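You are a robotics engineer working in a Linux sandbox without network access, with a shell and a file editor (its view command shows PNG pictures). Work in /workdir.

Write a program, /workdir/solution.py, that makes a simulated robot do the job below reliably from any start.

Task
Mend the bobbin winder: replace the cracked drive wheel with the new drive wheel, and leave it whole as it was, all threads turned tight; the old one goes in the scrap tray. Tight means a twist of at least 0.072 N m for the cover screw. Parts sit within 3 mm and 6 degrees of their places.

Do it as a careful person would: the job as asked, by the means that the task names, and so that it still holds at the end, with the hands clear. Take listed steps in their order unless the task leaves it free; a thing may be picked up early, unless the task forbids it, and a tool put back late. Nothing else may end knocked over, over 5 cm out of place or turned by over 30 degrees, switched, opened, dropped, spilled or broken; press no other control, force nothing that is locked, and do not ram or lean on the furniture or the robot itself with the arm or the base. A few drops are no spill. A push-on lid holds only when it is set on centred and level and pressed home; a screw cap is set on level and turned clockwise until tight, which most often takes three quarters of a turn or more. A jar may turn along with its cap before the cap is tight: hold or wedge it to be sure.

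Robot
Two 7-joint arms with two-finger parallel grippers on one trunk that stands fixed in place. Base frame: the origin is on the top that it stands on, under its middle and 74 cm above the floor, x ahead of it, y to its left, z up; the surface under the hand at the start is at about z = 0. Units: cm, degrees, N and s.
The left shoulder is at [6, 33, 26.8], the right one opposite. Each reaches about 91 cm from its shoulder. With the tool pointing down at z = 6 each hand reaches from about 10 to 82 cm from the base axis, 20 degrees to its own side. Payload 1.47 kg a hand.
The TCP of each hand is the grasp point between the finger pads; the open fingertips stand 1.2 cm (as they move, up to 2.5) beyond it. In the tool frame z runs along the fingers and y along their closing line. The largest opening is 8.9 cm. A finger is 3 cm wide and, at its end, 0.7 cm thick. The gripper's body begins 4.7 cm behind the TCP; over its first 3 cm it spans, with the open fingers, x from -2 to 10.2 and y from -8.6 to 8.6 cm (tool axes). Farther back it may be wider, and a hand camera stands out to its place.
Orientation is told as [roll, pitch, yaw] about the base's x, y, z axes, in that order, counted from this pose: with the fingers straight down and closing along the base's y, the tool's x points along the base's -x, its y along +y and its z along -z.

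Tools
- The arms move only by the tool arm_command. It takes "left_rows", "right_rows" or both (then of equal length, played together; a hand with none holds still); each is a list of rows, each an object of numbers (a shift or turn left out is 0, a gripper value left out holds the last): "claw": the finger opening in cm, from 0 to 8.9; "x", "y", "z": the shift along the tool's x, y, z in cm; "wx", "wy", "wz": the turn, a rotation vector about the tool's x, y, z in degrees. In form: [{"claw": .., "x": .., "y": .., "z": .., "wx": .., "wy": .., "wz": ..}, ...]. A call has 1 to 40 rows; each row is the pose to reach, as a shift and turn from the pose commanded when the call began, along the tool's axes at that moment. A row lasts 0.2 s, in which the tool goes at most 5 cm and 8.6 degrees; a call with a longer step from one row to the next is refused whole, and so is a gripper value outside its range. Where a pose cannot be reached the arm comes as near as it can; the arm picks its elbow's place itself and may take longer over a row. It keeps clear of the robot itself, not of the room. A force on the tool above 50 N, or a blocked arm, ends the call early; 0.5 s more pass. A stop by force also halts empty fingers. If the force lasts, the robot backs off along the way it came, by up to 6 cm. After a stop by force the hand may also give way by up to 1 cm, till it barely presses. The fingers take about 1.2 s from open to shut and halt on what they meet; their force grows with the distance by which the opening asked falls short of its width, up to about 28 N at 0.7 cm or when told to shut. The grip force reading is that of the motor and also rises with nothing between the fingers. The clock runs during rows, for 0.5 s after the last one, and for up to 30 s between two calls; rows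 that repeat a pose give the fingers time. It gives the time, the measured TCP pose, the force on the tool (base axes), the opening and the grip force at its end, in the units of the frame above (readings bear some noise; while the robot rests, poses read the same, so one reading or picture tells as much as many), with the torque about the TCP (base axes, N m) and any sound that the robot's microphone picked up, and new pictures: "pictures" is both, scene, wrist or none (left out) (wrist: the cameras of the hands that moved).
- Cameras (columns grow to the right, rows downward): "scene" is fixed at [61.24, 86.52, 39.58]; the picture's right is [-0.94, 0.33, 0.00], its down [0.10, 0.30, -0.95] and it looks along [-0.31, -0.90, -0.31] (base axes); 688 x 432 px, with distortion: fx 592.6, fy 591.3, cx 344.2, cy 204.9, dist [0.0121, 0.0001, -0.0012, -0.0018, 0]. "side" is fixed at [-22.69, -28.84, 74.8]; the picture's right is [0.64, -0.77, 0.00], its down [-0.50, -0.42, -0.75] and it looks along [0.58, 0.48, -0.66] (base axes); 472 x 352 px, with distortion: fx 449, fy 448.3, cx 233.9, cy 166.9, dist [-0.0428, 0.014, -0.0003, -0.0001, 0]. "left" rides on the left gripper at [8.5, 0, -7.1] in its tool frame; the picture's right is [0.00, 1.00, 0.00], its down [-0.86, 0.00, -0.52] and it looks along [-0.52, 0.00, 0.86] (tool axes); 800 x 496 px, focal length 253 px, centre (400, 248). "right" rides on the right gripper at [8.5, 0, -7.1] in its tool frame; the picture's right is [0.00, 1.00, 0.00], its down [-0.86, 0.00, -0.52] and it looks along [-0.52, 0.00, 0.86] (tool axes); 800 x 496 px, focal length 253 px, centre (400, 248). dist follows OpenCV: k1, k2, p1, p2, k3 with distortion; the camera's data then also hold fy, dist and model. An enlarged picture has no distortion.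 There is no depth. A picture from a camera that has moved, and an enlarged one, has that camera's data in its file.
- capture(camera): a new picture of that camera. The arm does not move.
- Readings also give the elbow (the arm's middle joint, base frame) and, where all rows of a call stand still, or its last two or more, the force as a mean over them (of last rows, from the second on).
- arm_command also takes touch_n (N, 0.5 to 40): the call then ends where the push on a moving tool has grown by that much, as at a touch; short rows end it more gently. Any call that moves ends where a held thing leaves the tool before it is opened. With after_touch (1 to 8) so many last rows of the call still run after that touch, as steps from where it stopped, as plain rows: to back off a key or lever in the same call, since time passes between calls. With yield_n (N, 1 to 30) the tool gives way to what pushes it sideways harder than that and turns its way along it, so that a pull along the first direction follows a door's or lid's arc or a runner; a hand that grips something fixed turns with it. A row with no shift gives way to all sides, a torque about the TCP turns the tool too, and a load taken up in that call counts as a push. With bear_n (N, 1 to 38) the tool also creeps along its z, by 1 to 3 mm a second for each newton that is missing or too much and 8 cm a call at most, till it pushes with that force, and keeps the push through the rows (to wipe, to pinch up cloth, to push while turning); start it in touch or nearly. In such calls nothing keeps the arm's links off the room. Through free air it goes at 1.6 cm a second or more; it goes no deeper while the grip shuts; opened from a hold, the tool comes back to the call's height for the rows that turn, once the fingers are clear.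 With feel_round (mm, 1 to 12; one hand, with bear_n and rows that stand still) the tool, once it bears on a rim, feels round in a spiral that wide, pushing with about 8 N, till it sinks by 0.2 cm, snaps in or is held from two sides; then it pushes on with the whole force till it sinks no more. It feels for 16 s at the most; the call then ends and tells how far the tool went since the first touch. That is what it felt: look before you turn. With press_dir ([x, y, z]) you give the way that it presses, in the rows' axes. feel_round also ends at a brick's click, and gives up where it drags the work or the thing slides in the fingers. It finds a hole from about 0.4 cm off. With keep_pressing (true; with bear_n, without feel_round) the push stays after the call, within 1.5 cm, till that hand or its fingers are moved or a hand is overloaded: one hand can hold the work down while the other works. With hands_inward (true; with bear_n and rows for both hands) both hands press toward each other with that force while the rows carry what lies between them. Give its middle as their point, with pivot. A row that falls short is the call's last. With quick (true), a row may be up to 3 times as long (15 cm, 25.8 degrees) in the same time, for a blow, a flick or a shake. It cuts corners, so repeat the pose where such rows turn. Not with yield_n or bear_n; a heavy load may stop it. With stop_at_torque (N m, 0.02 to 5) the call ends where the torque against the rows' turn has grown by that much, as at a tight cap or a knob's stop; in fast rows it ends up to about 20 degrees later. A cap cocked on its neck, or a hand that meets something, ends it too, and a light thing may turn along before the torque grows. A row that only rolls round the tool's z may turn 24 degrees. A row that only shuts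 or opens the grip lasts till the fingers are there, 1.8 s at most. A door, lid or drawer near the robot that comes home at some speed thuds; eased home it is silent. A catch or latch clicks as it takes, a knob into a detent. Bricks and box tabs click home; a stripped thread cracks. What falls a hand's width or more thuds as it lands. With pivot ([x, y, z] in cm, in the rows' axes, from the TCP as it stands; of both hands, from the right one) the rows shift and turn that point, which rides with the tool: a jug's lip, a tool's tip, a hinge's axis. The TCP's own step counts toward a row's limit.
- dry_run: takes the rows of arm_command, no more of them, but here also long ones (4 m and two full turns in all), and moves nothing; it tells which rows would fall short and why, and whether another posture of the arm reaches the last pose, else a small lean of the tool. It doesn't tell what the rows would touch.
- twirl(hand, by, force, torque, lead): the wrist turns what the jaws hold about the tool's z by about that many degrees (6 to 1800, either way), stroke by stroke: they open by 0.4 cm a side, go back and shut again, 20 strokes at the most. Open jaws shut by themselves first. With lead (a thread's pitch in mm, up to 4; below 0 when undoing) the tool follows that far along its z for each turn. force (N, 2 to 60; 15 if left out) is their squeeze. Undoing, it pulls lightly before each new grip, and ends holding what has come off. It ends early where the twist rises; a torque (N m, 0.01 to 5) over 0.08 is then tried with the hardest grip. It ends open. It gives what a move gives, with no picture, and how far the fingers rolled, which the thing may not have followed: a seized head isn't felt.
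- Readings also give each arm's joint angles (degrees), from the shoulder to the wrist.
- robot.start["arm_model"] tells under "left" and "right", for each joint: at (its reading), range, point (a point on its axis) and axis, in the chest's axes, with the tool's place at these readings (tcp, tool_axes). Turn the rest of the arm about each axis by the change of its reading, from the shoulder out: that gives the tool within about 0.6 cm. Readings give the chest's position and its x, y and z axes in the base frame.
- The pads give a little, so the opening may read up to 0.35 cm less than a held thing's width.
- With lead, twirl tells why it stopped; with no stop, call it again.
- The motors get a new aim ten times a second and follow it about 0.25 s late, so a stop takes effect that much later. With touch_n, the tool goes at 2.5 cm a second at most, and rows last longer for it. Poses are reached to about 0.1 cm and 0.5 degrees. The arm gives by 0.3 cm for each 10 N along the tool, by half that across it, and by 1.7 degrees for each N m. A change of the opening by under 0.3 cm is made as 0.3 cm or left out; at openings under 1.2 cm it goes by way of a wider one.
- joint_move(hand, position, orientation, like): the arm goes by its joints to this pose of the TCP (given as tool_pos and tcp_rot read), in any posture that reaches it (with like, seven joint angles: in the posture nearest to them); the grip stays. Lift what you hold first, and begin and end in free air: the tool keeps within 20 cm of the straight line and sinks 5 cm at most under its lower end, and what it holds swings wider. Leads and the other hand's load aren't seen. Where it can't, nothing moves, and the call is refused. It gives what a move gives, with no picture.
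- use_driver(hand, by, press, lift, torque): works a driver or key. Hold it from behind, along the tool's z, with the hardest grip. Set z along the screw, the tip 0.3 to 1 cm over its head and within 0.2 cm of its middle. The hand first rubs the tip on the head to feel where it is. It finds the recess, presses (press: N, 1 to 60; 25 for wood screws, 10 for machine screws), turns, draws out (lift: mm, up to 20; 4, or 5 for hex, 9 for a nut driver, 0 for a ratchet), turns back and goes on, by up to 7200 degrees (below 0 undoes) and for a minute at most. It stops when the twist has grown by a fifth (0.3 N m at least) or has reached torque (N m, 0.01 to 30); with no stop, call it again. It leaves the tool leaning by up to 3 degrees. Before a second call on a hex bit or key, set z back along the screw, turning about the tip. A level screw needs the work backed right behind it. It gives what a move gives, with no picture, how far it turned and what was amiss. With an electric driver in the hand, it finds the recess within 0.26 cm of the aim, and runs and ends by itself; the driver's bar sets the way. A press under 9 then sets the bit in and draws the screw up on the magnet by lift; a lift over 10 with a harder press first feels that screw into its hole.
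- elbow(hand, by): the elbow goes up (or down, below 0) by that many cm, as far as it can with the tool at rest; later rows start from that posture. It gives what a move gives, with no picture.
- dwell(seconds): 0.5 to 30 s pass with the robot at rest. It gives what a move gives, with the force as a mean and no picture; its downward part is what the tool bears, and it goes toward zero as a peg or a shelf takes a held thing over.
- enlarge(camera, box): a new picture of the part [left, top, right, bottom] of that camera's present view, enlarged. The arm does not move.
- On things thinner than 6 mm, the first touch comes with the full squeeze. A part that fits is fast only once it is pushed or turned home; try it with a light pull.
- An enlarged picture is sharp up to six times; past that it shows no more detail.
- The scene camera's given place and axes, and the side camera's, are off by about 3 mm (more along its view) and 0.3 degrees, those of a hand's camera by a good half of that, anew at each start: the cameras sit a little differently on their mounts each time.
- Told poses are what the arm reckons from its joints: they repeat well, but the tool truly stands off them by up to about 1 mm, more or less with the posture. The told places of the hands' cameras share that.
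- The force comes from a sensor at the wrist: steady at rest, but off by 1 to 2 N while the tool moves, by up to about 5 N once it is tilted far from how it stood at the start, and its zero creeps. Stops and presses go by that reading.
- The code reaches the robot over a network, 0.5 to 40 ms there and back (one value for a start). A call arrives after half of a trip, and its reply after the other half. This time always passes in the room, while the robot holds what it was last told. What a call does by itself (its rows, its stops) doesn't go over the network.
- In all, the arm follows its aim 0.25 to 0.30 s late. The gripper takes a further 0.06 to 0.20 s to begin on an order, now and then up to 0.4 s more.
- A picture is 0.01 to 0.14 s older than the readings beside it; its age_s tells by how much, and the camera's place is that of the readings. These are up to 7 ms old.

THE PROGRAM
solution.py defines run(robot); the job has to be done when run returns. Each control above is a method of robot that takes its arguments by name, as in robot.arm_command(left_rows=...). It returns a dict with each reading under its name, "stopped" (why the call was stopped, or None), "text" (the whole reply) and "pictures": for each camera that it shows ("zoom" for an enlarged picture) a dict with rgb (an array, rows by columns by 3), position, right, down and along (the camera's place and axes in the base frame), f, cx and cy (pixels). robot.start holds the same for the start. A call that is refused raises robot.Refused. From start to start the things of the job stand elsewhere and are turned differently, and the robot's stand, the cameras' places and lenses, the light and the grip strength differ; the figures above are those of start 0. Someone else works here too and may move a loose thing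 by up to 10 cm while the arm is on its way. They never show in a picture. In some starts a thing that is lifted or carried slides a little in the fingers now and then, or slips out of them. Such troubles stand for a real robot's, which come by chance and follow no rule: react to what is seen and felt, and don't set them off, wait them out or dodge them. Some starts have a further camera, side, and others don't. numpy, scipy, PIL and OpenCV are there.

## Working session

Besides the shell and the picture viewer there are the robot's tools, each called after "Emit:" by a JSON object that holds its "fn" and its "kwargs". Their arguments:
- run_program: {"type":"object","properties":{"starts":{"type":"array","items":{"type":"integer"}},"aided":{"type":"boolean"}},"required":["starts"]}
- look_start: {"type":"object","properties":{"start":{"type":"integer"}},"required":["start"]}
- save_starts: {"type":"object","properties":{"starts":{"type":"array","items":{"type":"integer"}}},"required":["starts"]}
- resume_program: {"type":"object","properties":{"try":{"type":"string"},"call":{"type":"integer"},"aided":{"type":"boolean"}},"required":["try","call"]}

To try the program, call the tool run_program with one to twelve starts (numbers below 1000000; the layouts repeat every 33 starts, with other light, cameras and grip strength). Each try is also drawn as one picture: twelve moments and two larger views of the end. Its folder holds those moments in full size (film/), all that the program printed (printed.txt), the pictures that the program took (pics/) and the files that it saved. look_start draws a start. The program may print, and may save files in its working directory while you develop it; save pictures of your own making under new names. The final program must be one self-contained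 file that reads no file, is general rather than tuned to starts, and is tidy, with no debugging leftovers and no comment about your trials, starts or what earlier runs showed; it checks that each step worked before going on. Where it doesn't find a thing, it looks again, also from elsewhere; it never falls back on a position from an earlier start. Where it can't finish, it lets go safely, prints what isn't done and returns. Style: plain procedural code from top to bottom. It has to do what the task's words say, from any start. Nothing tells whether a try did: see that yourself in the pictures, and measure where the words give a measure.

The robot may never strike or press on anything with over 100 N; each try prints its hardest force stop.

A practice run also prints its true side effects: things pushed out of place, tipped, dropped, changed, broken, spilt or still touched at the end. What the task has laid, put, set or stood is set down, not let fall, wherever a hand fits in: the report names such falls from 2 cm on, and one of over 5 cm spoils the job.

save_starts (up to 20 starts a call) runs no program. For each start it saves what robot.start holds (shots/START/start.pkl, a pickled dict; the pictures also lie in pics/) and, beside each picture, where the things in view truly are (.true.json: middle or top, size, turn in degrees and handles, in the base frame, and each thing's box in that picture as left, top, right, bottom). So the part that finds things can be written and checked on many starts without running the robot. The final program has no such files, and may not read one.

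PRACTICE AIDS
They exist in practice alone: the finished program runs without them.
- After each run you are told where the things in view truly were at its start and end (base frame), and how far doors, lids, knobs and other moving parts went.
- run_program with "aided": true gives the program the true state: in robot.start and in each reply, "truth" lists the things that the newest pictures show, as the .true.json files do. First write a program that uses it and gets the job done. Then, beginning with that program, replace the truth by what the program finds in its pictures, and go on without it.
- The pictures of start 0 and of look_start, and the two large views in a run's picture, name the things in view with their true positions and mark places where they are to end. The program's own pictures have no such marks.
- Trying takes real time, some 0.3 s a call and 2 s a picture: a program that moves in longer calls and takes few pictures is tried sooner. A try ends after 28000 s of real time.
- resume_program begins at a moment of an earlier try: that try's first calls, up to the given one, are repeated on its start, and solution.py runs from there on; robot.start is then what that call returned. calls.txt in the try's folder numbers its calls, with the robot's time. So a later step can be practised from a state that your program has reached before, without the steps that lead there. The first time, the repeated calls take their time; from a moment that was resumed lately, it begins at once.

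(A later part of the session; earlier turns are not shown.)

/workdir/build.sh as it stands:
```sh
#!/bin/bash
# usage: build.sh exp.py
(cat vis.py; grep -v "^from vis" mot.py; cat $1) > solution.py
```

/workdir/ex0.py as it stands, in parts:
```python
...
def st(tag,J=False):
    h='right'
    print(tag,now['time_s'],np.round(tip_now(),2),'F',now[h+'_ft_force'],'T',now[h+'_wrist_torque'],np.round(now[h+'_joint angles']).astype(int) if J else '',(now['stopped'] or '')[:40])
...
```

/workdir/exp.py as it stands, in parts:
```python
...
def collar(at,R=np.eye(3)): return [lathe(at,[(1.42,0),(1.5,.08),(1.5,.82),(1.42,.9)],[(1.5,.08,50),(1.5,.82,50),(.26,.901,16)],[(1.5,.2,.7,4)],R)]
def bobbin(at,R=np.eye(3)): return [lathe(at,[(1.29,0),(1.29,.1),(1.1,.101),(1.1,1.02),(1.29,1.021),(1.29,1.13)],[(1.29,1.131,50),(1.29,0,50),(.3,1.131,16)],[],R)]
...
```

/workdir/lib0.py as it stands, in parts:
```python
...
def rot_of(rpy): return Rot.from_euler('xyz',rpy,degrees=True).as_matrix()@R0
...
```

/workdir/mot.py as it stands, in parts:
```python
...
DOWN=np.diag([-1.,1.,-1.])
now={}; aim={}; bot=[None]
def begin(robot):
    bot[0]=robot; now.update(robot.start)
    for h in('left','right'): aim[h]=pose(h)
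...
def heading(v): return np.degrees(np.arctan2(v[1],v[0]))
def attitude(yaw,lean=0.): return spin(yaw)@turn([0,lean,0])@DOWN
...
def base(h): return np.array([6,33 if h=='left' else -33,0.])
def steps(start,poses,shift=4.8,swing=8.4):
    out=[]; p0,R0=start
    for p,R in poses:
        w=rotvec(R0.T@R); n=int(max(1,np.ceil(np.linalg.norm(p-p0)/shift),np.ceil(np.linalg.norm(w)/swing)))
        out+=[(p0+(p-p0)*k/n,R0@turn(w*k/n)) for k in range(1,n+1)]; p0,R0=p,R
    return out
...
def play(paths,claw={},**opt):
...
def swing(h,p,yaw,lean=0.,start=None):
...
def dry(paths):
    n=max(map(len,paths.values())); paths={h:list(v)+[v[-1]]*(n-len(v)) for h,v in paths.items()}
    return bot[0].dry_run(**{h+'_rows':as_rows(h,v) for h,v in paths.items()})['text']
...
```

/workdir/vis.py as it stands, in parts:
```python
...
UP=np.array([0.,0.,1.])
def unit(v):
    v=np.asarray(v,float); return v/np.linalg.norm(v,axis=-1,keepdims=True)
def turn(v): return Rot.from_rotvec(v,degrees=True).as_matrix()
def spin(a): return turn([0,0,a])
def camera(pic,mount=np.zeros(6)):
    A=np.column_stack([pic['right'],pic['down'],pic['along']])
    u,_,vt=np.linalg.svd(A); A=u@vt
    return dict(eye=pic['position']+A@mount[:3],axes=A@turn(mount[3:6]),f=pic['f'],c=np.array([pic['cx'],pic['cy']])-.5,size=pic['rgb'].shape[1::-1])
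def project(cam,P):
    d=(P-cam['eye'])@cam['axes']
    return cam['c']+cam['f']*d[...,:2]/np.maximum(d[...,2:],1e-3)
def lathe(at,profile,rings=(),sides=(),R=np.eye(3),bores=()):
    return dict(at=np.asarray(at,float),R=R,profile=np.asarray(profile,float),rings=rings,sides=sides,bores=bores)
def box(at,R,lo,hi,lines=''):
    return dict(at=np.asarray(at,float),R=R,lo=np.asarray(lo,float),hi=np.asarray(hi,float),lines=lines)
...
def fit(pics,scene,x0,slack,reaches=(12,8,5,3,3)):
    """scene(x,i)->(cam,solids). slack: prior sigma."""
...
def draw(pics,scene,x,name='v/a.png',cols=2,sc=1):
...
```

View /workdir/v/a.png

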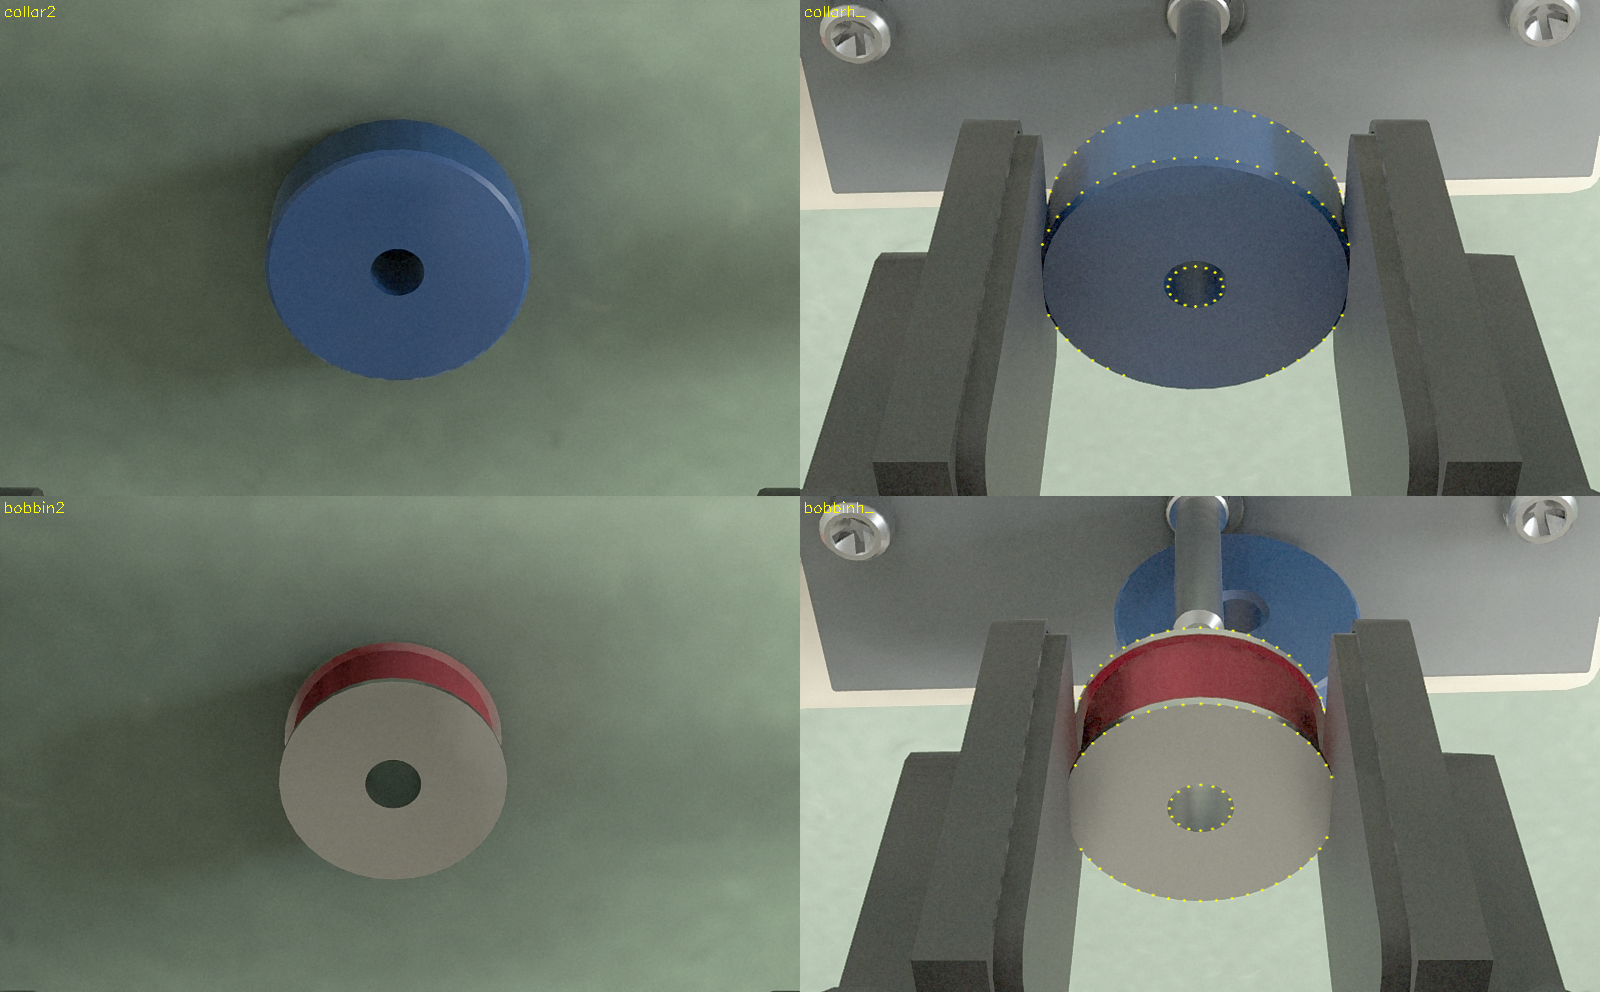

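```bash
cd /workdir && cat > cal5.py <<'EOF'
from vis import *
from lib0 import rot_of,tip
import pickle,sys
np.set_printoptions(precision=3,suppress=True,linewidth=200)
M=np.array([-.04,-.228,.311,-.05,.035,0])
n=sys.argv[1]
pics=[pickle.load(open(f'runs/020_start0/{n}{f}.pkl','rb')) for f in '12h']
if n=='collar':
    P=dict(x=31.01,y=1.985,hx=0.03,hy=0,hz=2.59,r=1.5,z0=.05,z1=.85,r2=1.45,z2=.9,rb=.3)
    S=dict(x=.05,y=.05,hx=.03,hy=.05,hz=.03,r=.03,z0=.05,z1=.05,r2=.03,z2=.05,rb=.03)
    def model(g,at,R): return lathe(at,[(g.r,g.z0),(g.r,g.z1),(g.r2,g.z2)],[(g.r,g.z0,50),(g.r,g.z1,50),(g.r2,g.z2+.001,50),(g.rb,g.z2+.001,24)],[(g.r,.2,.7,4)],R)
else:
    P=dict(x=31.03,y=8.94,hx=-0.03,hy=0,hz=2.62,r=1.28,z0=.05,z1=.09,r2=1.1,z2=1.13,rb=.31,z3=1.07)
    S=dict(x=.05,y=.05,hx=.03,hy=.05,hz=.03,r=.03,z0=.05,z1=.05,r2=.1,z2=.05,rb=.03,z3=.05)
    def model(g,at,R): return lathe(at,[(g.r,g.z0),(g.r,g.z1),(g.r2,g.z1+.001),(g.r2,g.z3-.001),(g.r,g.z3),(g.r,g.z2)],[(g.r,g.z0,50),(g.r2,g.z1+.002,50),(g.r,g.z3,50),(g.r,g.z2+.001,50),(g.rb,g.z2+.001,24)],[],R)
names=list(P)
def scene(x,i):
    g=type('g',(),dict(zip(names,x))); cam=camera(pics[i],M)
    if i<2: return cam,[model(g,[g.x,g.y,0],np.eye(3))]
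    s=pics[i]['state']; p=np.array(s['right_tool_pos']);R=rot_of(s['right_tcp_rot']); w=s['right_width']/2
    return cam,[model(g,p+R@[g.hx,g.hy,g.hz],R@np.diag([-1,1,-1])),box(p,R,[-1.55,w-.05,-5],[1.55,w+1.3,2.55]),box(p,R,[-1.55,-w-1.3,-5],[1.55,-w+.05,2.55])]
x,q=fit(pics,scene,list(P.values()),list(S.values()),(8,5,4,3,3,2,2)); print(q,fit.rms); print(dict(zip(names,np.round(x,3).tolist()))); print(fit.sd)
draw(pics,scene,x,cols=1,sc=2)
im=cv2.imread('v/a.png'); H=992
cv2.imwrite(f'v/{n}.png',np.hstack([im[r*H+180:r*H+850,460:1140] for r in range(3)]))
EOF
python3 cal5.py collar; python3 cal5.py bobbin; python3 -c "
import cv2,numpy as np
cv2.imwrite('v/a.png',np.vstack([cv2.imread('v/collar.png'),cv2.imread('v/bobbin.png')]))"
```

```text
0.9421296296296297 0.3139590160709753
{'x': 31.027, 'y': 1.971, 'hx': 0.064, 'hy': 0.005, 'hz': 2.581, 'r': 1.511, 'z0': 0.02, 'z1': 0.826, 'r2': 1.465, 'z2': 0.889, 'rb': 0.305}
[0.003 0.002 0.012 0.003 0.014 0.002 0.009 0.007 0.002 0.006 0.002]
0.955503512880562 0.2729865473006893
{'x': 31.023, 'y': 8.942, 'hx': -0.035, 'hy': -0.012, 'hz': 2.606, 'r': 1.283, 'z0': 0.156, 'z1': 0.145, 'r2': 1.177, 'z2': 1.169, 'rb': 0.314, 'z3': 1.077}
[0.003 0.002 0.013 0.002 0.014 0.002 0.008 0.014 0.005 0.006 0.002 0.008]
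```

View /workdir/v/a.png

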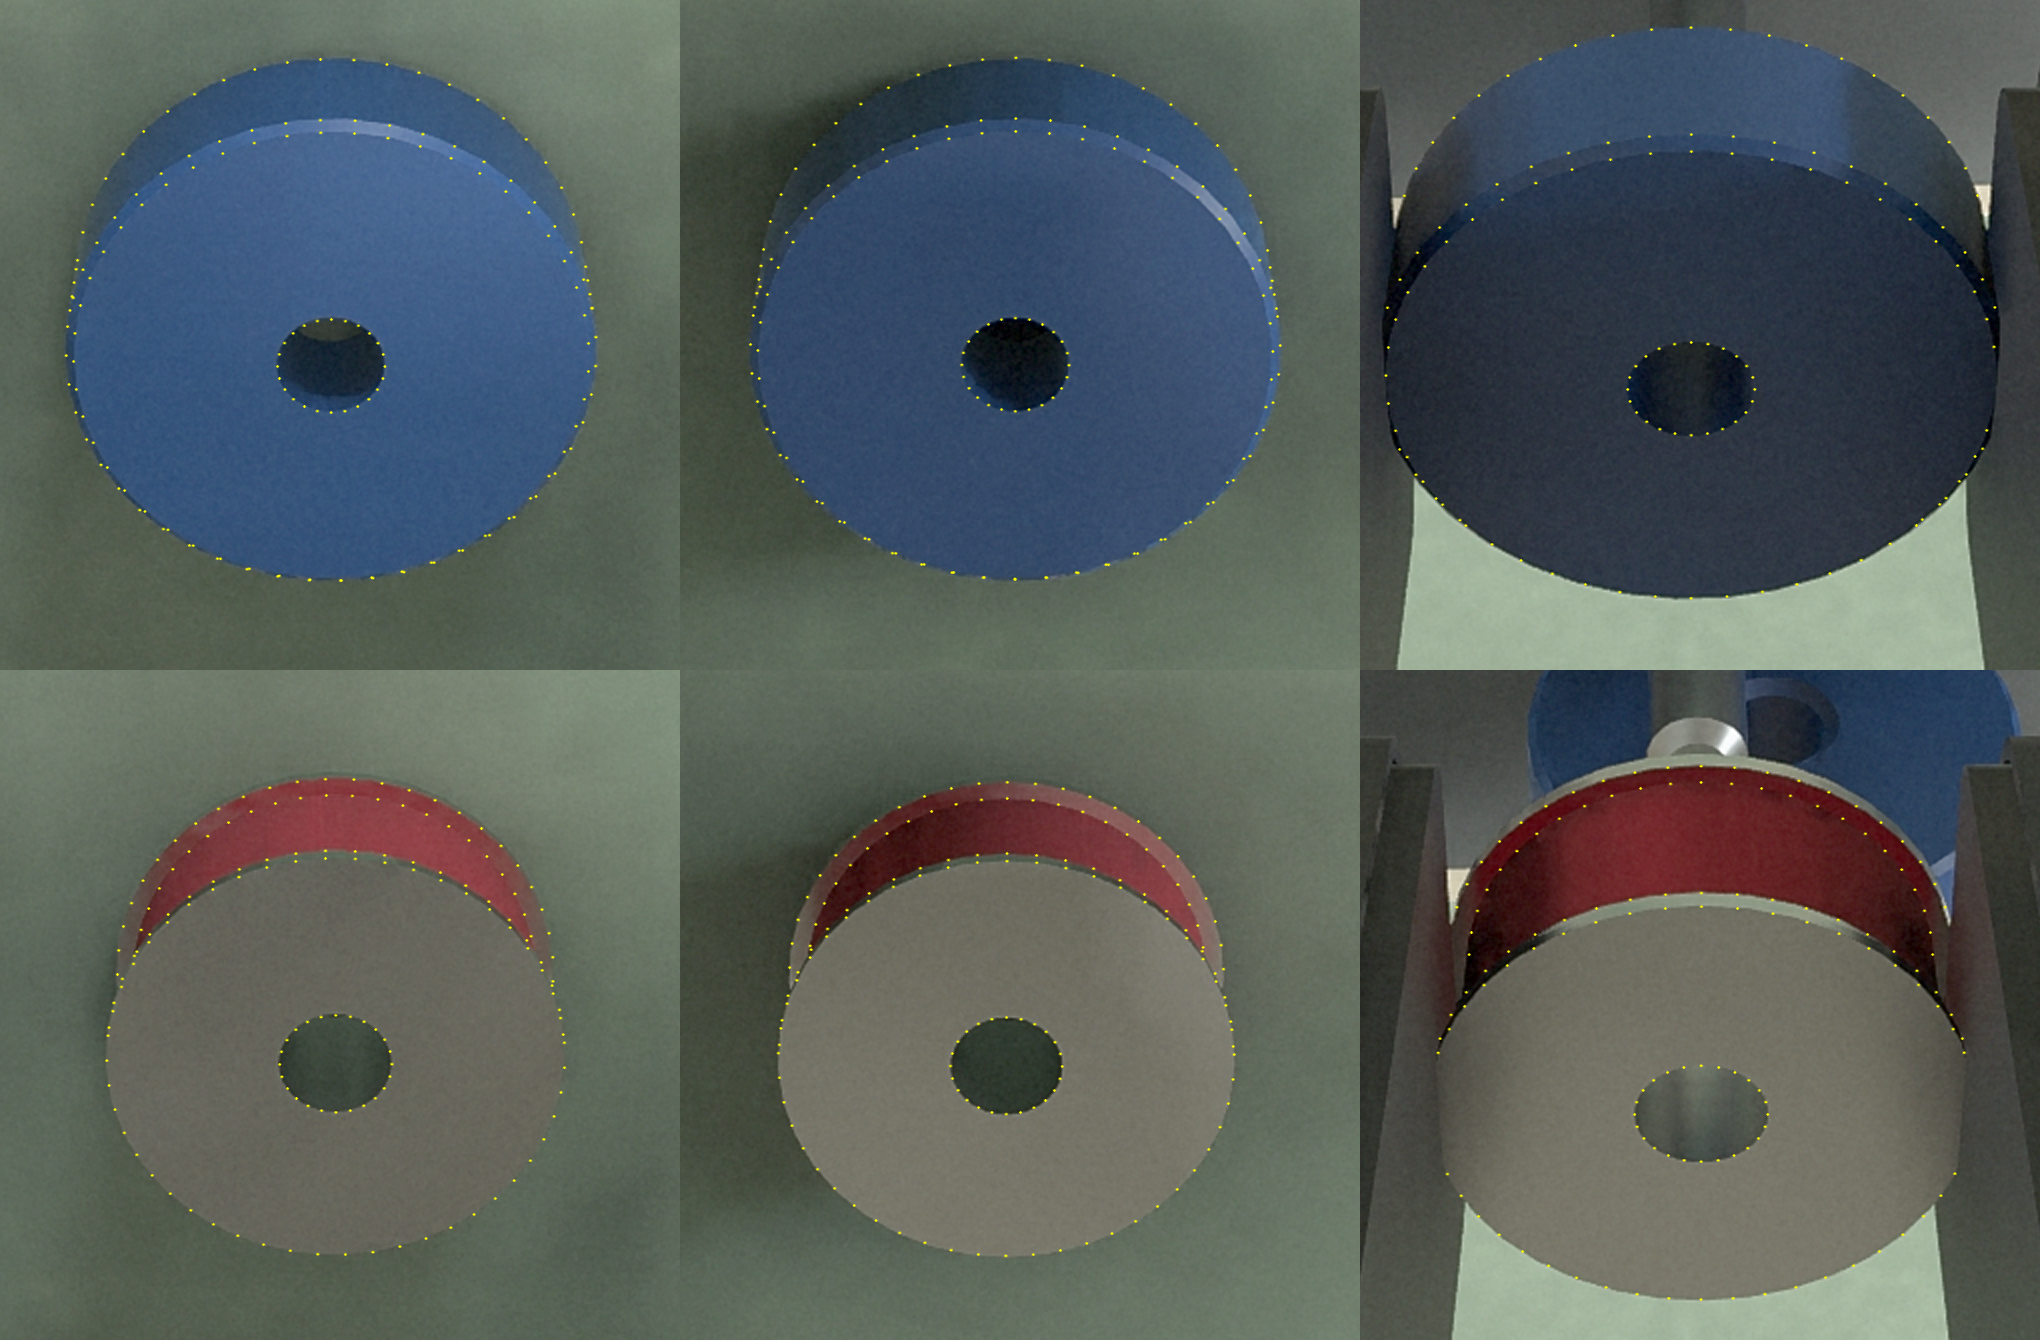

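```bash
cd /workdir
cat > exp.py <<'EOF'
def run(robot):
    begin(robot)
    h='right'
    up={k:steps(aim[k],[(np.r_[aim[k][0][:2],max(aim[k][0][2],34)],aim[k][1])]) for k in aim}
    play(up)
    play({'left':swing('left',[30,50,40],-140),'right':swing(h,[34,-25,25],196)},quick=True)
    now.update(robot.elbow(hand=h,by=30)); print(now['right_joint angles'])
    seen_text=set()
    def test(P,roll,lean,z=3.5):
        az=heading(np.r_[P,0]-base(h)); r=np.linalg.norm(np.r_[P,0]-base(h))
        R=spin(az)@turn([0,lean,0])@spin(180+roll)@DOWN
        via=base(h)+spin(az)@[max(r,28),0,22]; mid=base(h)+spin(az/2)@[30,0,22]
        path=[(mid,attitude(az/2+180+roll/2)),(via,R),(np.r_[P,z]-8*R[:,2],R),(np.r_[P,z],R)]
        t=dry({h:path})
        if t.startswith('every'): return '.'
        if len(seen_text)<6: seen_text.add(t); print(P,roll,lean,t[:420])
        return 'x'
    for P in[(12.5,-40.7),(13.9,-39.6),(5.8,-45.8),(16.7,-31.3),(-.2,-18.2),(2.3,-14.5),(9.7,-16.5),(14.4,-12.4),(13.3,-15.9),(18.9,-16.9),(11.2,-7.8),(9.3,-11.3),(11.4,14),(12.3,9.3),(13,2.7),(12.9,-6),(24,-46.9)]:
        print(P,' '.join(''.join(test(np.array(P),roll,lean) for lean in(0,10,20,30,45)) for roll in(0,-60,60)))
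EOF
./build.sh exp.py
```

```text
(no output)
```

Emit:
{"fn": "run_program", "kwargs": {"starts": [0]}}

```text
start 0: the program ran to its end; ended at 7 s after 258 calls; force stops 0; side effects: none; picture: runs/021_start0/film.png
truly, at the start (base frame, cm): bobbin winder middle [18.6, 1.2, 5.5], turned -88.0 degrees; new drive wheel middle [41.3, 9.1, 1.1], turned -4.0 degrees; wheel cover middle [18.5, 4.2, 6.9], turned -88.0 degrees; bobbin middle [18.5, 4.2, 10.0], turned -88.0 degrees; cover screw middle [18.4, 8.6, 8.0], turned -88.0 degrees; bobbin collar middle [18.5, 4.2, 9.0], turned -88.0 degrees; scrap top [35.8, 27.7, 0.4], turned -109.0 degrees; leaflet middle [56.7, 11.9, 13.3], turned -93.0 degrees; scrap tray middle [35.8, 27.7, 1.1], turned -109.0 degrees; cross screwdriver middle [34.1, -24.1, 7.8], turned -90.0 degrees
truly, at the end (base frame, cm): bobbin winder middle [18.6, 1.2, 5.5], turned -88.0 degrees; new drive wheel middle [41.3, 9.1, 1.1], turned -4.0 degrees; wheel cover middle [18.5, 4.2, 6.9], turned -88.0 degrees; bobbin middle [18.5, 4.2, 10.0], turned -88.0 degrees; cover screw middle [18.4, 8.6, 8.0], turned -88.0 degrees; cover screw middle [18.6, -0.2, 8.0], turned -88.0 degrees; bobbin collar middle [18.5, 4.2, 9.0], turned -88.0 degrees; scrap top [35.8, 27.7, 0.4], turned -109.0 degrees; cross screwdriver middle [34.1, -24.1, 7.8], turned -90.0 degrees
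[3.0, -37.8, 10.7, 145.7, 6.8, 71.6, -6.7]
[ 12.5 -40.7] 0 0 right hand would fall short: row 3, 4 (row 3: the arm would meet the robot's body; short by 3.4 cm and 0.0 degrees; no clear posture reaches the last pose from here; it does with the tool turned by [2.0, 30.0, 0.0] degrees about the base axes)
[ 12.5 -40.7] 0 10 right hand would fall short: row 4 (row 4: the arm would meet the robot's body; short by 4.4 cm and 0.0 degrees; no clear posture reaches the last pose from here; it does with the tool turned by [1.0, 15.0, 2.0] degrees about the base axes)
[ 12.5 -40.7] -60 0 right hand would fall short: row 3, 4 (row 3: the arm would meet the robot's body; short by 3.4 cm and 0.0 degrees; no clear posture reaches the last pose from here)
[ 12.5 -40.7] -60 10 right hand would fall short: row 3, 4 (row 3: the arm would meet the robot's body; short by 0.9 cm and 0.0 degrees; no clear posture reaches the last pose from here)
[ 12.5 -40.7] -60 20 right hand would fall short: row 4 (row 4: the arm would meet the robot's body; short by 6.1 cm and 0.0 degrees; no clear posture reaches the last pose from here)
[ 12.5 -40.7] -60 30 right hand would fall short: row 4 (row 4: the arm would meet the robot's body; short by 4.6 cm and 0.0 degrees; no clear posture reaches the last pose from here)
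(12.5, -40.7) xx... xxxxx xxxxx
(13.9, -39.6) xx... xxxxx xxxxx
(5.8, -45.8) x.... x.... x....
(16.7, -31.3) xx... xxxxx xxxxx
(-0.2, -18.2) xxxxx xxxxx xxxxx
(2.3, -14.5) xxxxx xxxxx xxxxx
(9.7, -16.5) x.... x.... x....
(14.4, -12.4) ..... ..... .....
(13.3, -15.9) ..... ..... .....
(18.9, -16.9) ..... ..... .....
(11.2, -7.8) ..... ..... ....x
(9.3, -11.3) ..... ..... ..xxx
(11.4, 14) xxxxx xxxxx xxxxx
(12.3, 9.3) .xxxx ..xxx ..xxx
(13, 2.7) ...xx ...xx ...xx
(12.9, -6) ..... ..... .....
(24, -46.9) ..... ..... .....
```

```bash
cd /workdir && cat > exp.py <<'EOF'
def run(robot):
    begin(robot)
    h='right'
    up={k:steps(aim[k],[(np.r_[aim[k][0][:2],max(aim[k][0][2],34)],aim[k][1])]) for k in aim}
    play(up)
    play({'left':swing('left',[30,50,40],-140),'right':swing(h,[30,-18,22],212)},quick=True)
    now.update(robot.elbow(hand=h,by=30)); print(now['right_joint angles'])
    def test(P,yaw,lean,z=3.5):
        R=attitude(yaw,lean)
        top=np.r_[P,z]-14*R[:,2]
        path=swing(h,top,yaw,lean)+[(np.r_[P,z],R)]
        t=dry({h:path})
        if t.startswith('every'): return '.'
        return 'x' if 'no clear posture' in t else 'p'
    for P in[(-.2,-18.2),(2.3,-14.5),(11.4,14),(12.3,9.3),(13.7,10.1)]:
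        print(P)
        for lean in(-40,-25,-12,0,12,25):
            print('%4d'%lean,''.join(test(np.array(P),yaw,lean) for yaw in range(0,360,30)))
    print({k:v for k,v in robot.start['arm_model']['right'].items()} if isinstance(robot.start['arm_model']['right'],dict) else robot.start['arm_model']['right'])
EOF
./build.sh exp.py
```

```text
(no output)
```

Emit:
{"fn": "run_program", "kwargs": {"starts": [0]}}

```text
start 0: the program ran to its end; ended at 9 s after 363 calls; force stops 0; side effects: none; picture: runs/022_start0/film.png
truly, at the start (base frame, cm): bobbin winder middle [18.6, 1.2, 5.5], turned -88.0 degrees; new drive wheel middle [41.3, 9.1, 1.1], turned -4.0 degrees; wheel cover middle [18.5, 4.2, 6.9], turned -88.0 degrees; bobbin middle [18.5, 4.2, 10.0], turned -88.0 degrees; cover screw middle [18.4, 8.6, 8.0], turned -88.0 degrees; bobbin collar middle [18.5, 4.2, 9.0], turned -88.0 degrees; scrap top [35.8, 27.7, 0.4], turned -109.0 degrees; leaflet middle [56.7, 11.9, 13.3], turned -93.0 degrees; scrap tray middle [35.8, 27.7, 1.1], turned -109.0 degrees; cross screwdriver middle [34.1, -24.1, 7.8], turned -90.0 degrees
truly, at the end (base frame, cm): bobbin winder middle [18.6, 1.2, 5.5], turned -88.0 degrees; new drive wheel middle [41.3, 9.1, 1.1], turned -4.0 degrees; wheel cover middle [18.5, 4.2, 6.9], turned -88.0 degrees; bobbin middle [18.5, 4.2, 10.0], turned -88.0 degrees; cover screw middle [18.4, 8.6, 8.0], turned -88.0 degrees; cover screw middle [18.6, -0.2, 8.0], turned -88.0 degrees; bobbin collar middle [18.5, 4.2, 9.0], turned -88.0 degrees; scrap top [35.8, 27.7, 0.4], turned -109.0 degrees; cross screwdriver middle [34.1, -24.1, 7.8], turned -90.0 degrees; leaflet middle [56.7, 11.9, 13.3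], turned -93.0 degrees
[24.9, -38.1, 6.3, 151.2, 4.1, 66.6, -4.0]
(-0.2, -18.2)
 -40 .xxxxxx..xpp
 -25 .xxxxxx..pp.
 -12 .xpxxpxx....
   0 pppxxppppppp
  12 x....ppxpppp
  25 x...p.pxpxxx
(2.3, -14.5)
 -40 ..xxxp..pxxp
 -25 ..xxxp...xxp
 -12 ..pxppp..xp.
   0 ....ppp.....
  12 .......ppppp
  25 ....x..ppxxp
(11.4, 14)
 -40 .xx.....xxxx
 -25 .......pxxxp
 -12 p......pxxxx
   0 p.....ppppp.
  12 .pxxxxp.....
  25 .pxxxx......
(12.3, 9.3)
 -40 pxx.....pxxp
 -25 px......pxxp
 -12 .x.......pp.
   0 ............
  12 ...pp.......
  25 ...xxppp....
(13.7, 10.1)
 -40 px.......xxp
 -25 .p......pxxp
 -12 .........pp.
   0 ............
  12 ....p.......
  25 ...xxp......
{'at': [27.64, 7.24, 11.71, 89.76, -1.52, 83.16, -140.51], 'range': [[-175.0, 175.0], [-116.0, 118.0], [-175.0, 175.0], [-3.0, 181.0], [-175.0, 175.0], [-95.0, 178.0], [-175.0, 175.0]], 'point': [[6.0, -33.0, 0.0], [6.0, -33.0, 0.0], [9.27, -31.29, 29.07], [13.3, -27.98, 28.42], [40.4, -5.95, 32.03], [40.4, -5.95, 32.03], [46.28, -1.13, 22.33]], 'axis': [[0.0, 0.0, 1.0], [-0.4639, 0.8859, 0.0], [0.1117, 0.0585, 0.992], [-0.6325, 0.7741, 0.0256], [0.7669, 0.6306, -0.1193], [-0.6352, 0.7724, -0.0008], [0.0005, -0.0007, -1.0]], 'slides': [False, False, False, False, False, False, False], 'tcp': [46.28, -1.14, 7.35], 'tool_axes': [[-1.0, 0.0011, -0.0005], [0.0011, 1.0, -0.0007], [0.0005, -0.0007, -1.0]]}
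```

```bash
cd /workdir
cat > col.py <<'EOF'
from vis import *
import pickle,glob,json
np.set_printoptions(precision=2,suppress=True,linewidth=200)
rows={}
def get(pic,P):
    cam=camera(pic); p=project(cam,np.array(P,float))
    if not(5<p[0]<795 and 5<p[1]<285): return None
    return cv2.GaussianBlur(pic['rgb'].astype(np.float32),(0,0),1)[int(p[1]+.5),int(p[0]+.5)]+2
def truths(s):
    T={}
    for f in glob.glob(f'shots/{s}/pics/*.true.json'):
        for t in json.load(open(f))['things']: T[t['name']]=t
    return T
if __name__=='__main__':
  for s in sorted(int(d.split('/')[1]) for d in glob.glob('shots/*')):
    T=truths(s); st=pickle.load(open(f'shots/{s}/start.pkl','rb'))
    pics=[st['pictures'][h] for h in('left','right')]+[pickle.load(open(f,'rb')) for f in glob.glob(f'runs/013_start{s}/sv_*.pkl')]
    for pic in pics:
        im=pic['rgb'][:290].reshape(-1,3).astype(float)+2
        u,v=np.log(im[:,0]/im[:,1]),np.log(im[:,2]/im[:,1]); m=(u<-.08)&(v<-.06)&(im[:,1]>30)
        tb=np.median(im[m],0); u0,v0=np.median(u[m]),np.median(v[m])
        rows.setdefault('table abs',[]).append([u0,v0,tb[1]/100])
        rows.setdefault('table spread',[]).append([u[m].std(),v[m].std(),m.mean()])
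        W=T['bobbin winder']; R=spin(W['yaw']); c=np.array(W['centre'])
        pts={'body':c+R@[6.5,0,0],'body2':c+R@[-3,5,0],'cover':c+R@[-6,1.5,2.9],'felt':c+R@[7.9,3.6,.1],'tray':np.r_[T['scrap tray']['centre'][:2],.4] if 'scrap tray' in T else None,
          'handle':np.r_[T['cross screwdriver']['centre'][:2],13] if 'cross screwdriver' in T else None,'tyre':np.array(T['new drive wheel']['centre'])*[1,1,0]+unit((pic['position']-T['new drive wheel']['centre'])*[1,1,0])*2.05+[0,0,.7] if 'new drive wheel' in T else None}
        for k,P in pts.items():
            c=None if P is None else get(pic,P)
            if c is not None: rows.setdefault(k,[]).append([np.log(c[0]/c[1])-u0,np.log(c[2]/c[1])-v0,np.log(c[1]/tb[1])])
  for k,v in rows.items(): print(k,len(v),*[np.percentile(np.array(v)[:,i],[2,15,50,85,98]) for i in range(3)])
EOF
python3 col.py
```

```text
table abs 88 [-0.22 -0.18 -0.15 -0.12 -0.09] [-0.24 -0.21 -0.17 -0.14 -0.11] [0.95 1.02 1.12 1.3  1.41]
table spread 88 [0.01 0.01 0.02 0.02 0.03] [0.01 0.01 0.02 0.02 0.03] [0.23 0.4  0.51 0.61 0.7 ]
tray 40 [0.77 0.9  1.04 1.13 1.21] [-0.06 -0.02  0.02  0.05  0.1 ] [-0.6  -0.51 -0.37 -0.23 -0.06]
tyre 59 [0.01 0.03 0.12 0.17 0.2 ] [-0.01  0.01  0.07  0.13  0.15] [-1.54 -1.22 -0.92 -0.38 -0.  ]
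handle 50 [0.32 0.35 0.38 0.4  0.41] [-1.36 -1.28 -1.14 -0.62 -0.47] [-0.24 -0.19  0.02  0.37  0.51]
body 58 [0.19 0.19 0.2  0.21 0.22] [-0.    0.02  0.03  0.05  0.06] [-0.03  0.39  0.54  0.63  0.72]
body2 59 [0.09 0.18 0.2  0.21 0.22] [0.02 0.03 0.04 0.07 0.17] [-0.12  0.39  0.54  0.65  0.73]
cover 47 [0.1  0.11 0.11 0.13 0.14] [0.14 0.15 0.16 0.17 0.18] [-0.2  -0.11  0.01  0.16  0.26]
felt 63 [0.64 0.93 1.05 1.14 1.19] [0.05 0.09 0.12 0.13 0.15] [-1.22 -1.02 -0.83 -0.62 -0.51]
```

```bash
cd /workdir && cat > tmp.py <<'EOF'
from vis import *
from col import truths
import pickle,glob
np.set_printoptions(precision=2,suppress=True,linewidth=200)
def hit(pic,px,P0,n):
    cam=camera(pic); d=cam['axes']@np.r_[(np.array(px)-cam['c'])/cam['f'],1]
    return cam['eye']+d*((np.array(P0)-cam['eye'])@n)/(d@n)
st=pickle.load(open('shots/0/start.pkl','rb')); pic=st['pictures']['scene']
R=spin(-93); c=np.array([56.7,11.9,0])
for px in[(133,97),(295,386),(106,422),(118,180)]: print((hit(pic,px,c-21*R[:,0],R[:,0])-c)@R)
pic=pickle.load(open('runs/009_start0/d2.pkl','rb')); p1=pickle.load(open('runs/009_start0/d1.pkl','rb'))
for z in(4,4.5,5): print(z,[hit(p1,px,[0,0,z],UP) for px in[(304,123),(682,123),(646,279),(315,279),(398,208),(522,208),(611,207)]])
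print([hit(p1,px,[0,0,0],UP) for px in[(319,81),(635,81),(253,123),(260,188)]])
for s in sorted(int(d.split('/')[1]) for d in glob.glob('shots/*')):
    T=truths(s); L=T['leaflet']; R=spin(L['yaw']); c=np.array(L['centre'])
    f=lambda n:np.round(((np.array(T[n]['centre'])-c)@R)[:2]+[0,9.65]).astype(int) if n in T else None
    print(s,L['size'],T['bobbin winder']['foot_top_z'],T['bobbin winder']['size'],'spindle',f('bobbin'),'wheel',f('new drive wheel'),'tray',f('scrap tray'),'driver',f('cross screwdriver'))
EOF
python3 tmp.py
```

```text
[-21.     3.58  32.44]
[-21.    -9.64   0.99]
[-21.     9.49   0.61]
[-21.     5.59  25.26]
4 [array([ 31.64, -26.59,   4.  ]), array([ 31.64, -16.47,   4.  ]), array([ 36.7 , -16.41,   4.  ]), array([ 36.69, -26.65,   4.  ]), array([ 34.21, -24.08,   4.  ]), array([ 34.21, -20.5 ,   4.  ]), array([ 34.18, -17.93,   4.  ])]
4.5 [array([ 31.45, -26.51,   4.5 ]), array([ 31.46, -16.71,   4.5 ]), array([ 36.36, -16.65,   4.5 ]), array([ 36.35, -26.57,   4.5 ]), array([ 33.95, -24.08,   4.5 ]), array([ 33.95, -20.61,   4.5 ]), array([ 33.92, -18.12,   4.5 ])]
5 [array([ 31.27, -26.44,   5.  ]), array([ 31.27, -16.95,   5.  ]), array([ 36.01, -16.89,   5.  ]), array([ 36.01, -26.49,   5.  ]), array([ 33.68, -24.08,   5.  ]), array([ 33.68, -20.72,   5.  ]), array([ 33.65, -18.31,   5.  ])]
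[array([ 31.7 , -26.63,   0.  ]), array([ 31.7 , -16.43,   0.  ]), array([ 33.12, -28.93,   0.  ]), array([ 35.53, -28.97,   0.  ])]
0 [42.0, 19.3, 26.5] [0.0, 11.0] [20.0, 12.0, 11.0] spindle [ 10 -28] wheel [ 4 -6] tray [-15 -12] driver [ 37 -11]
1 [42.0, 19.3, 26.5] [0.0, 11.0] [20.0, 12.0, 11.0] spindle [ -4 -22] wheel [ 18 -31] tray [-24 -30] driver [ 23 -13]
2 [42.0, 19.3, 26.5] [0.0, 11.0] [20.0, 12.0, 11.0] spindle [-20 -27] wheel [-16 -11] tray [-27  -9] driver [ 19 -19]
3 [42.0, 19.3, 26.5] [0.0, 11.0] [20.0, 12.0, 11.0] spindle [ -6 -16] wheel [ 10 -33] tray None driver [ 25 -15]
4 [42.0, 19.3, 26.5] [0.0, 11.0] [20.0, 12.0, 11.0] spindle [ -8 -26] wheel [ 20 -30] tray None driver [ 22 -10]
5 [42.0, 19.3, 26.5] [0.0, 11.0] [20.0, 12.0, 11.0] spindle [ -2 -18] wheel [ 13 -44] tray [-22 -15] driver [ 26 -14]
6 [42.0, 19.3, 26.5] [0.0, 11.0] [20.0, 12.0, 11.0] spindle [ -8 -28] wheel [ 10 -38] tray [-20  -8] driver [ 22 -17]
7 [42.0, 19.3, 26.5] [0.0, 11.0] [20.0, 12.0, 11.0] spindle [ -9 -14] wheel [  4 -35] tray [-29 -17] driver [ 20 -14]
8 [42.0, 19.3, 26.5] [0.0, 11.0] [20.0, 12.0, 11.0] spindle [  6 -22] wheel [ 29 -41] tray [-14 -21] driver [ 29 -20]
9 [42.0, 19.3, 26.5] [0.0, 11.0] [20.0, 12.0, 11.0] spindle [-12 -30] wheel [ -8 -16] tray [-21 -11] driver [ 17 -12]
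10 [42.0, 19.3, 26.5] [0.0, 11.0] [20.0, 12.0, 11.0] spindle [ -1 -31] wheel [ 31 -19] tray [ -6 -18] driver [31 -4]
11 [42.0, 19.3, 26.5] [0.0, 11.0] [20.0, 12.0, 11.0] spindle [ -3 -11] wheel [ 19 -22] tray [-23  -9] driver [ 19 -10]
12 [42.0, 19.3, 26.5] [0.0, 11.0] [20.0, 12.0, 11.0] spindle [ -8 -21] wheel [ 14 -38] tray [-26 -18] driver [ 17 -19]
13 [42.0, 19.3, 26.5] [0.0, 11.0] [20.0, 12.0, 11.0] spindle [-10 -15] wheel [ -3 -36] tray [-25 -25] driver [17 -8]
14 [42.0, 19.3, 26.5] [0.0, 11.0] [20.0, 12.0, 11.0] spindle [ -8 -16] wheel [ 11 -25] tray None driver [ 19 -11]
15 [42.0, 19.3, 26.5] [0.0, 11.0] [20.0, 12.0, 11.0] spindle [ 12 -28] wheel [ 34 -33] tray None driver [35 -5]
16 [42.0, 19.3, 26.5] [0.0, 11.0] [20.0, 12.0, 11.0] spindle [-21 -19] wheel [  1 -21] tray [-33   4] driver [ 13 -11]
18 [42.0, 19.3, 26.5] [0.0, 11.0] [20.0, 12.0, 11.0] spindle [  3 -12] wheel [ -1 -31] tray [-15 -19] driver [ 29 -16]
20 [42.0, 19.3, 26.5] [0.0, 11.0] [20.0, 12.0, 11.0] spindle [-23 -27] wheel [  4 -30] tray [-33  -8] driver [ 17 -13]
21 [42.0, 19.3, 26.5] [0.0, 11.0] [20.0, 12.0, 11.0] spindle [  4 -13] wheel [ 25 -23] tray [-16 -23] driver [ 30 -12]
22 [42.0, 19.3, 26.5] [0.0, 11.0] [20.0, 12.0, 11.0] spindle [ 10 -17] wheel None tray [ -7 -21] driver [38 -2]
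23 [42.0, 19.3, 26.5] [0.0, 11.0] [20.0, 12.0, 11.0] spindle [  2 -19] wheel [ 18 -31] tray [-20 -20] driver [ 29 -12]
24 [42.0, 19.3, 26.5] [0.0, 11.0] [20.0, 12.0, 11.0] spindle [ -7 -39] wheel [ 31 -22] tray [ -2 -15] driver [ 31 -11]
25 [42.0, 19.3, 26.5] [0.0, 11.0] [20.0, 12.0, 11.0] spindle [ -8 -16] wheel [ 17 -17] tray [-29 -13] driver [17 -4]
26 [42.0, 19.3, 26.5] [0.0, 11.0] [20.0, 12.0, 11.0] spindle [  0 -14] wheel [ -2 -29] tray [-22 -24] driver [ 30 -17]
27 [42.0, 19.3, 26.5] [0.0, 11.0] [20.0, 12.0, 11.0] spindle [-14 -12] wheel [-19 -34] tray [-36 -14] driver [ 17 -18]
28 [42.0, 19.3, 26.5] [0.0, 11.0] [20.0, 12.0, 11.0] spindle [  7 -18] wheel [27 -7] tray [-13 -24] driver [ 38 -12]
29 [42.0, 19.3, 26.5] [0.0, 11.0] [20.0, 12.0, 11.0] spindle [ -6 -22] wheel [  8 -34] tray [-30 -18] driver [21 -3]
30 [42.0, 19.3, 26.5] [0.0, 11.0] [20.0, 12.0, 11.0] spindle [ 16 -21] wheel [ 35 -33] tray [ -8 -16] driver [35 -3]
31 [42.0, 19.3, 26.5] [0.0, 11.0] [20.0, 12.0, 11.0] spindle [ -3 -18] wheel [ 19 -25] tray [-27 -15] driver [23 -5]
32 [42.0, 19.3, 26.5] [0.0, 11.0] [20.0, 12.0, 11.0] spindle [-12 -25] wheel [ 0 -8] tray [-35 -10] driver [ 16 -10]
50 [42.0, 19.3, 26.5] [0.0, 11.0] [20.0, 12.0, 11.0] spindle [ -3 -32] wheel [  7 -11] tray [-17 -12] driver [ 27 -12]
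```

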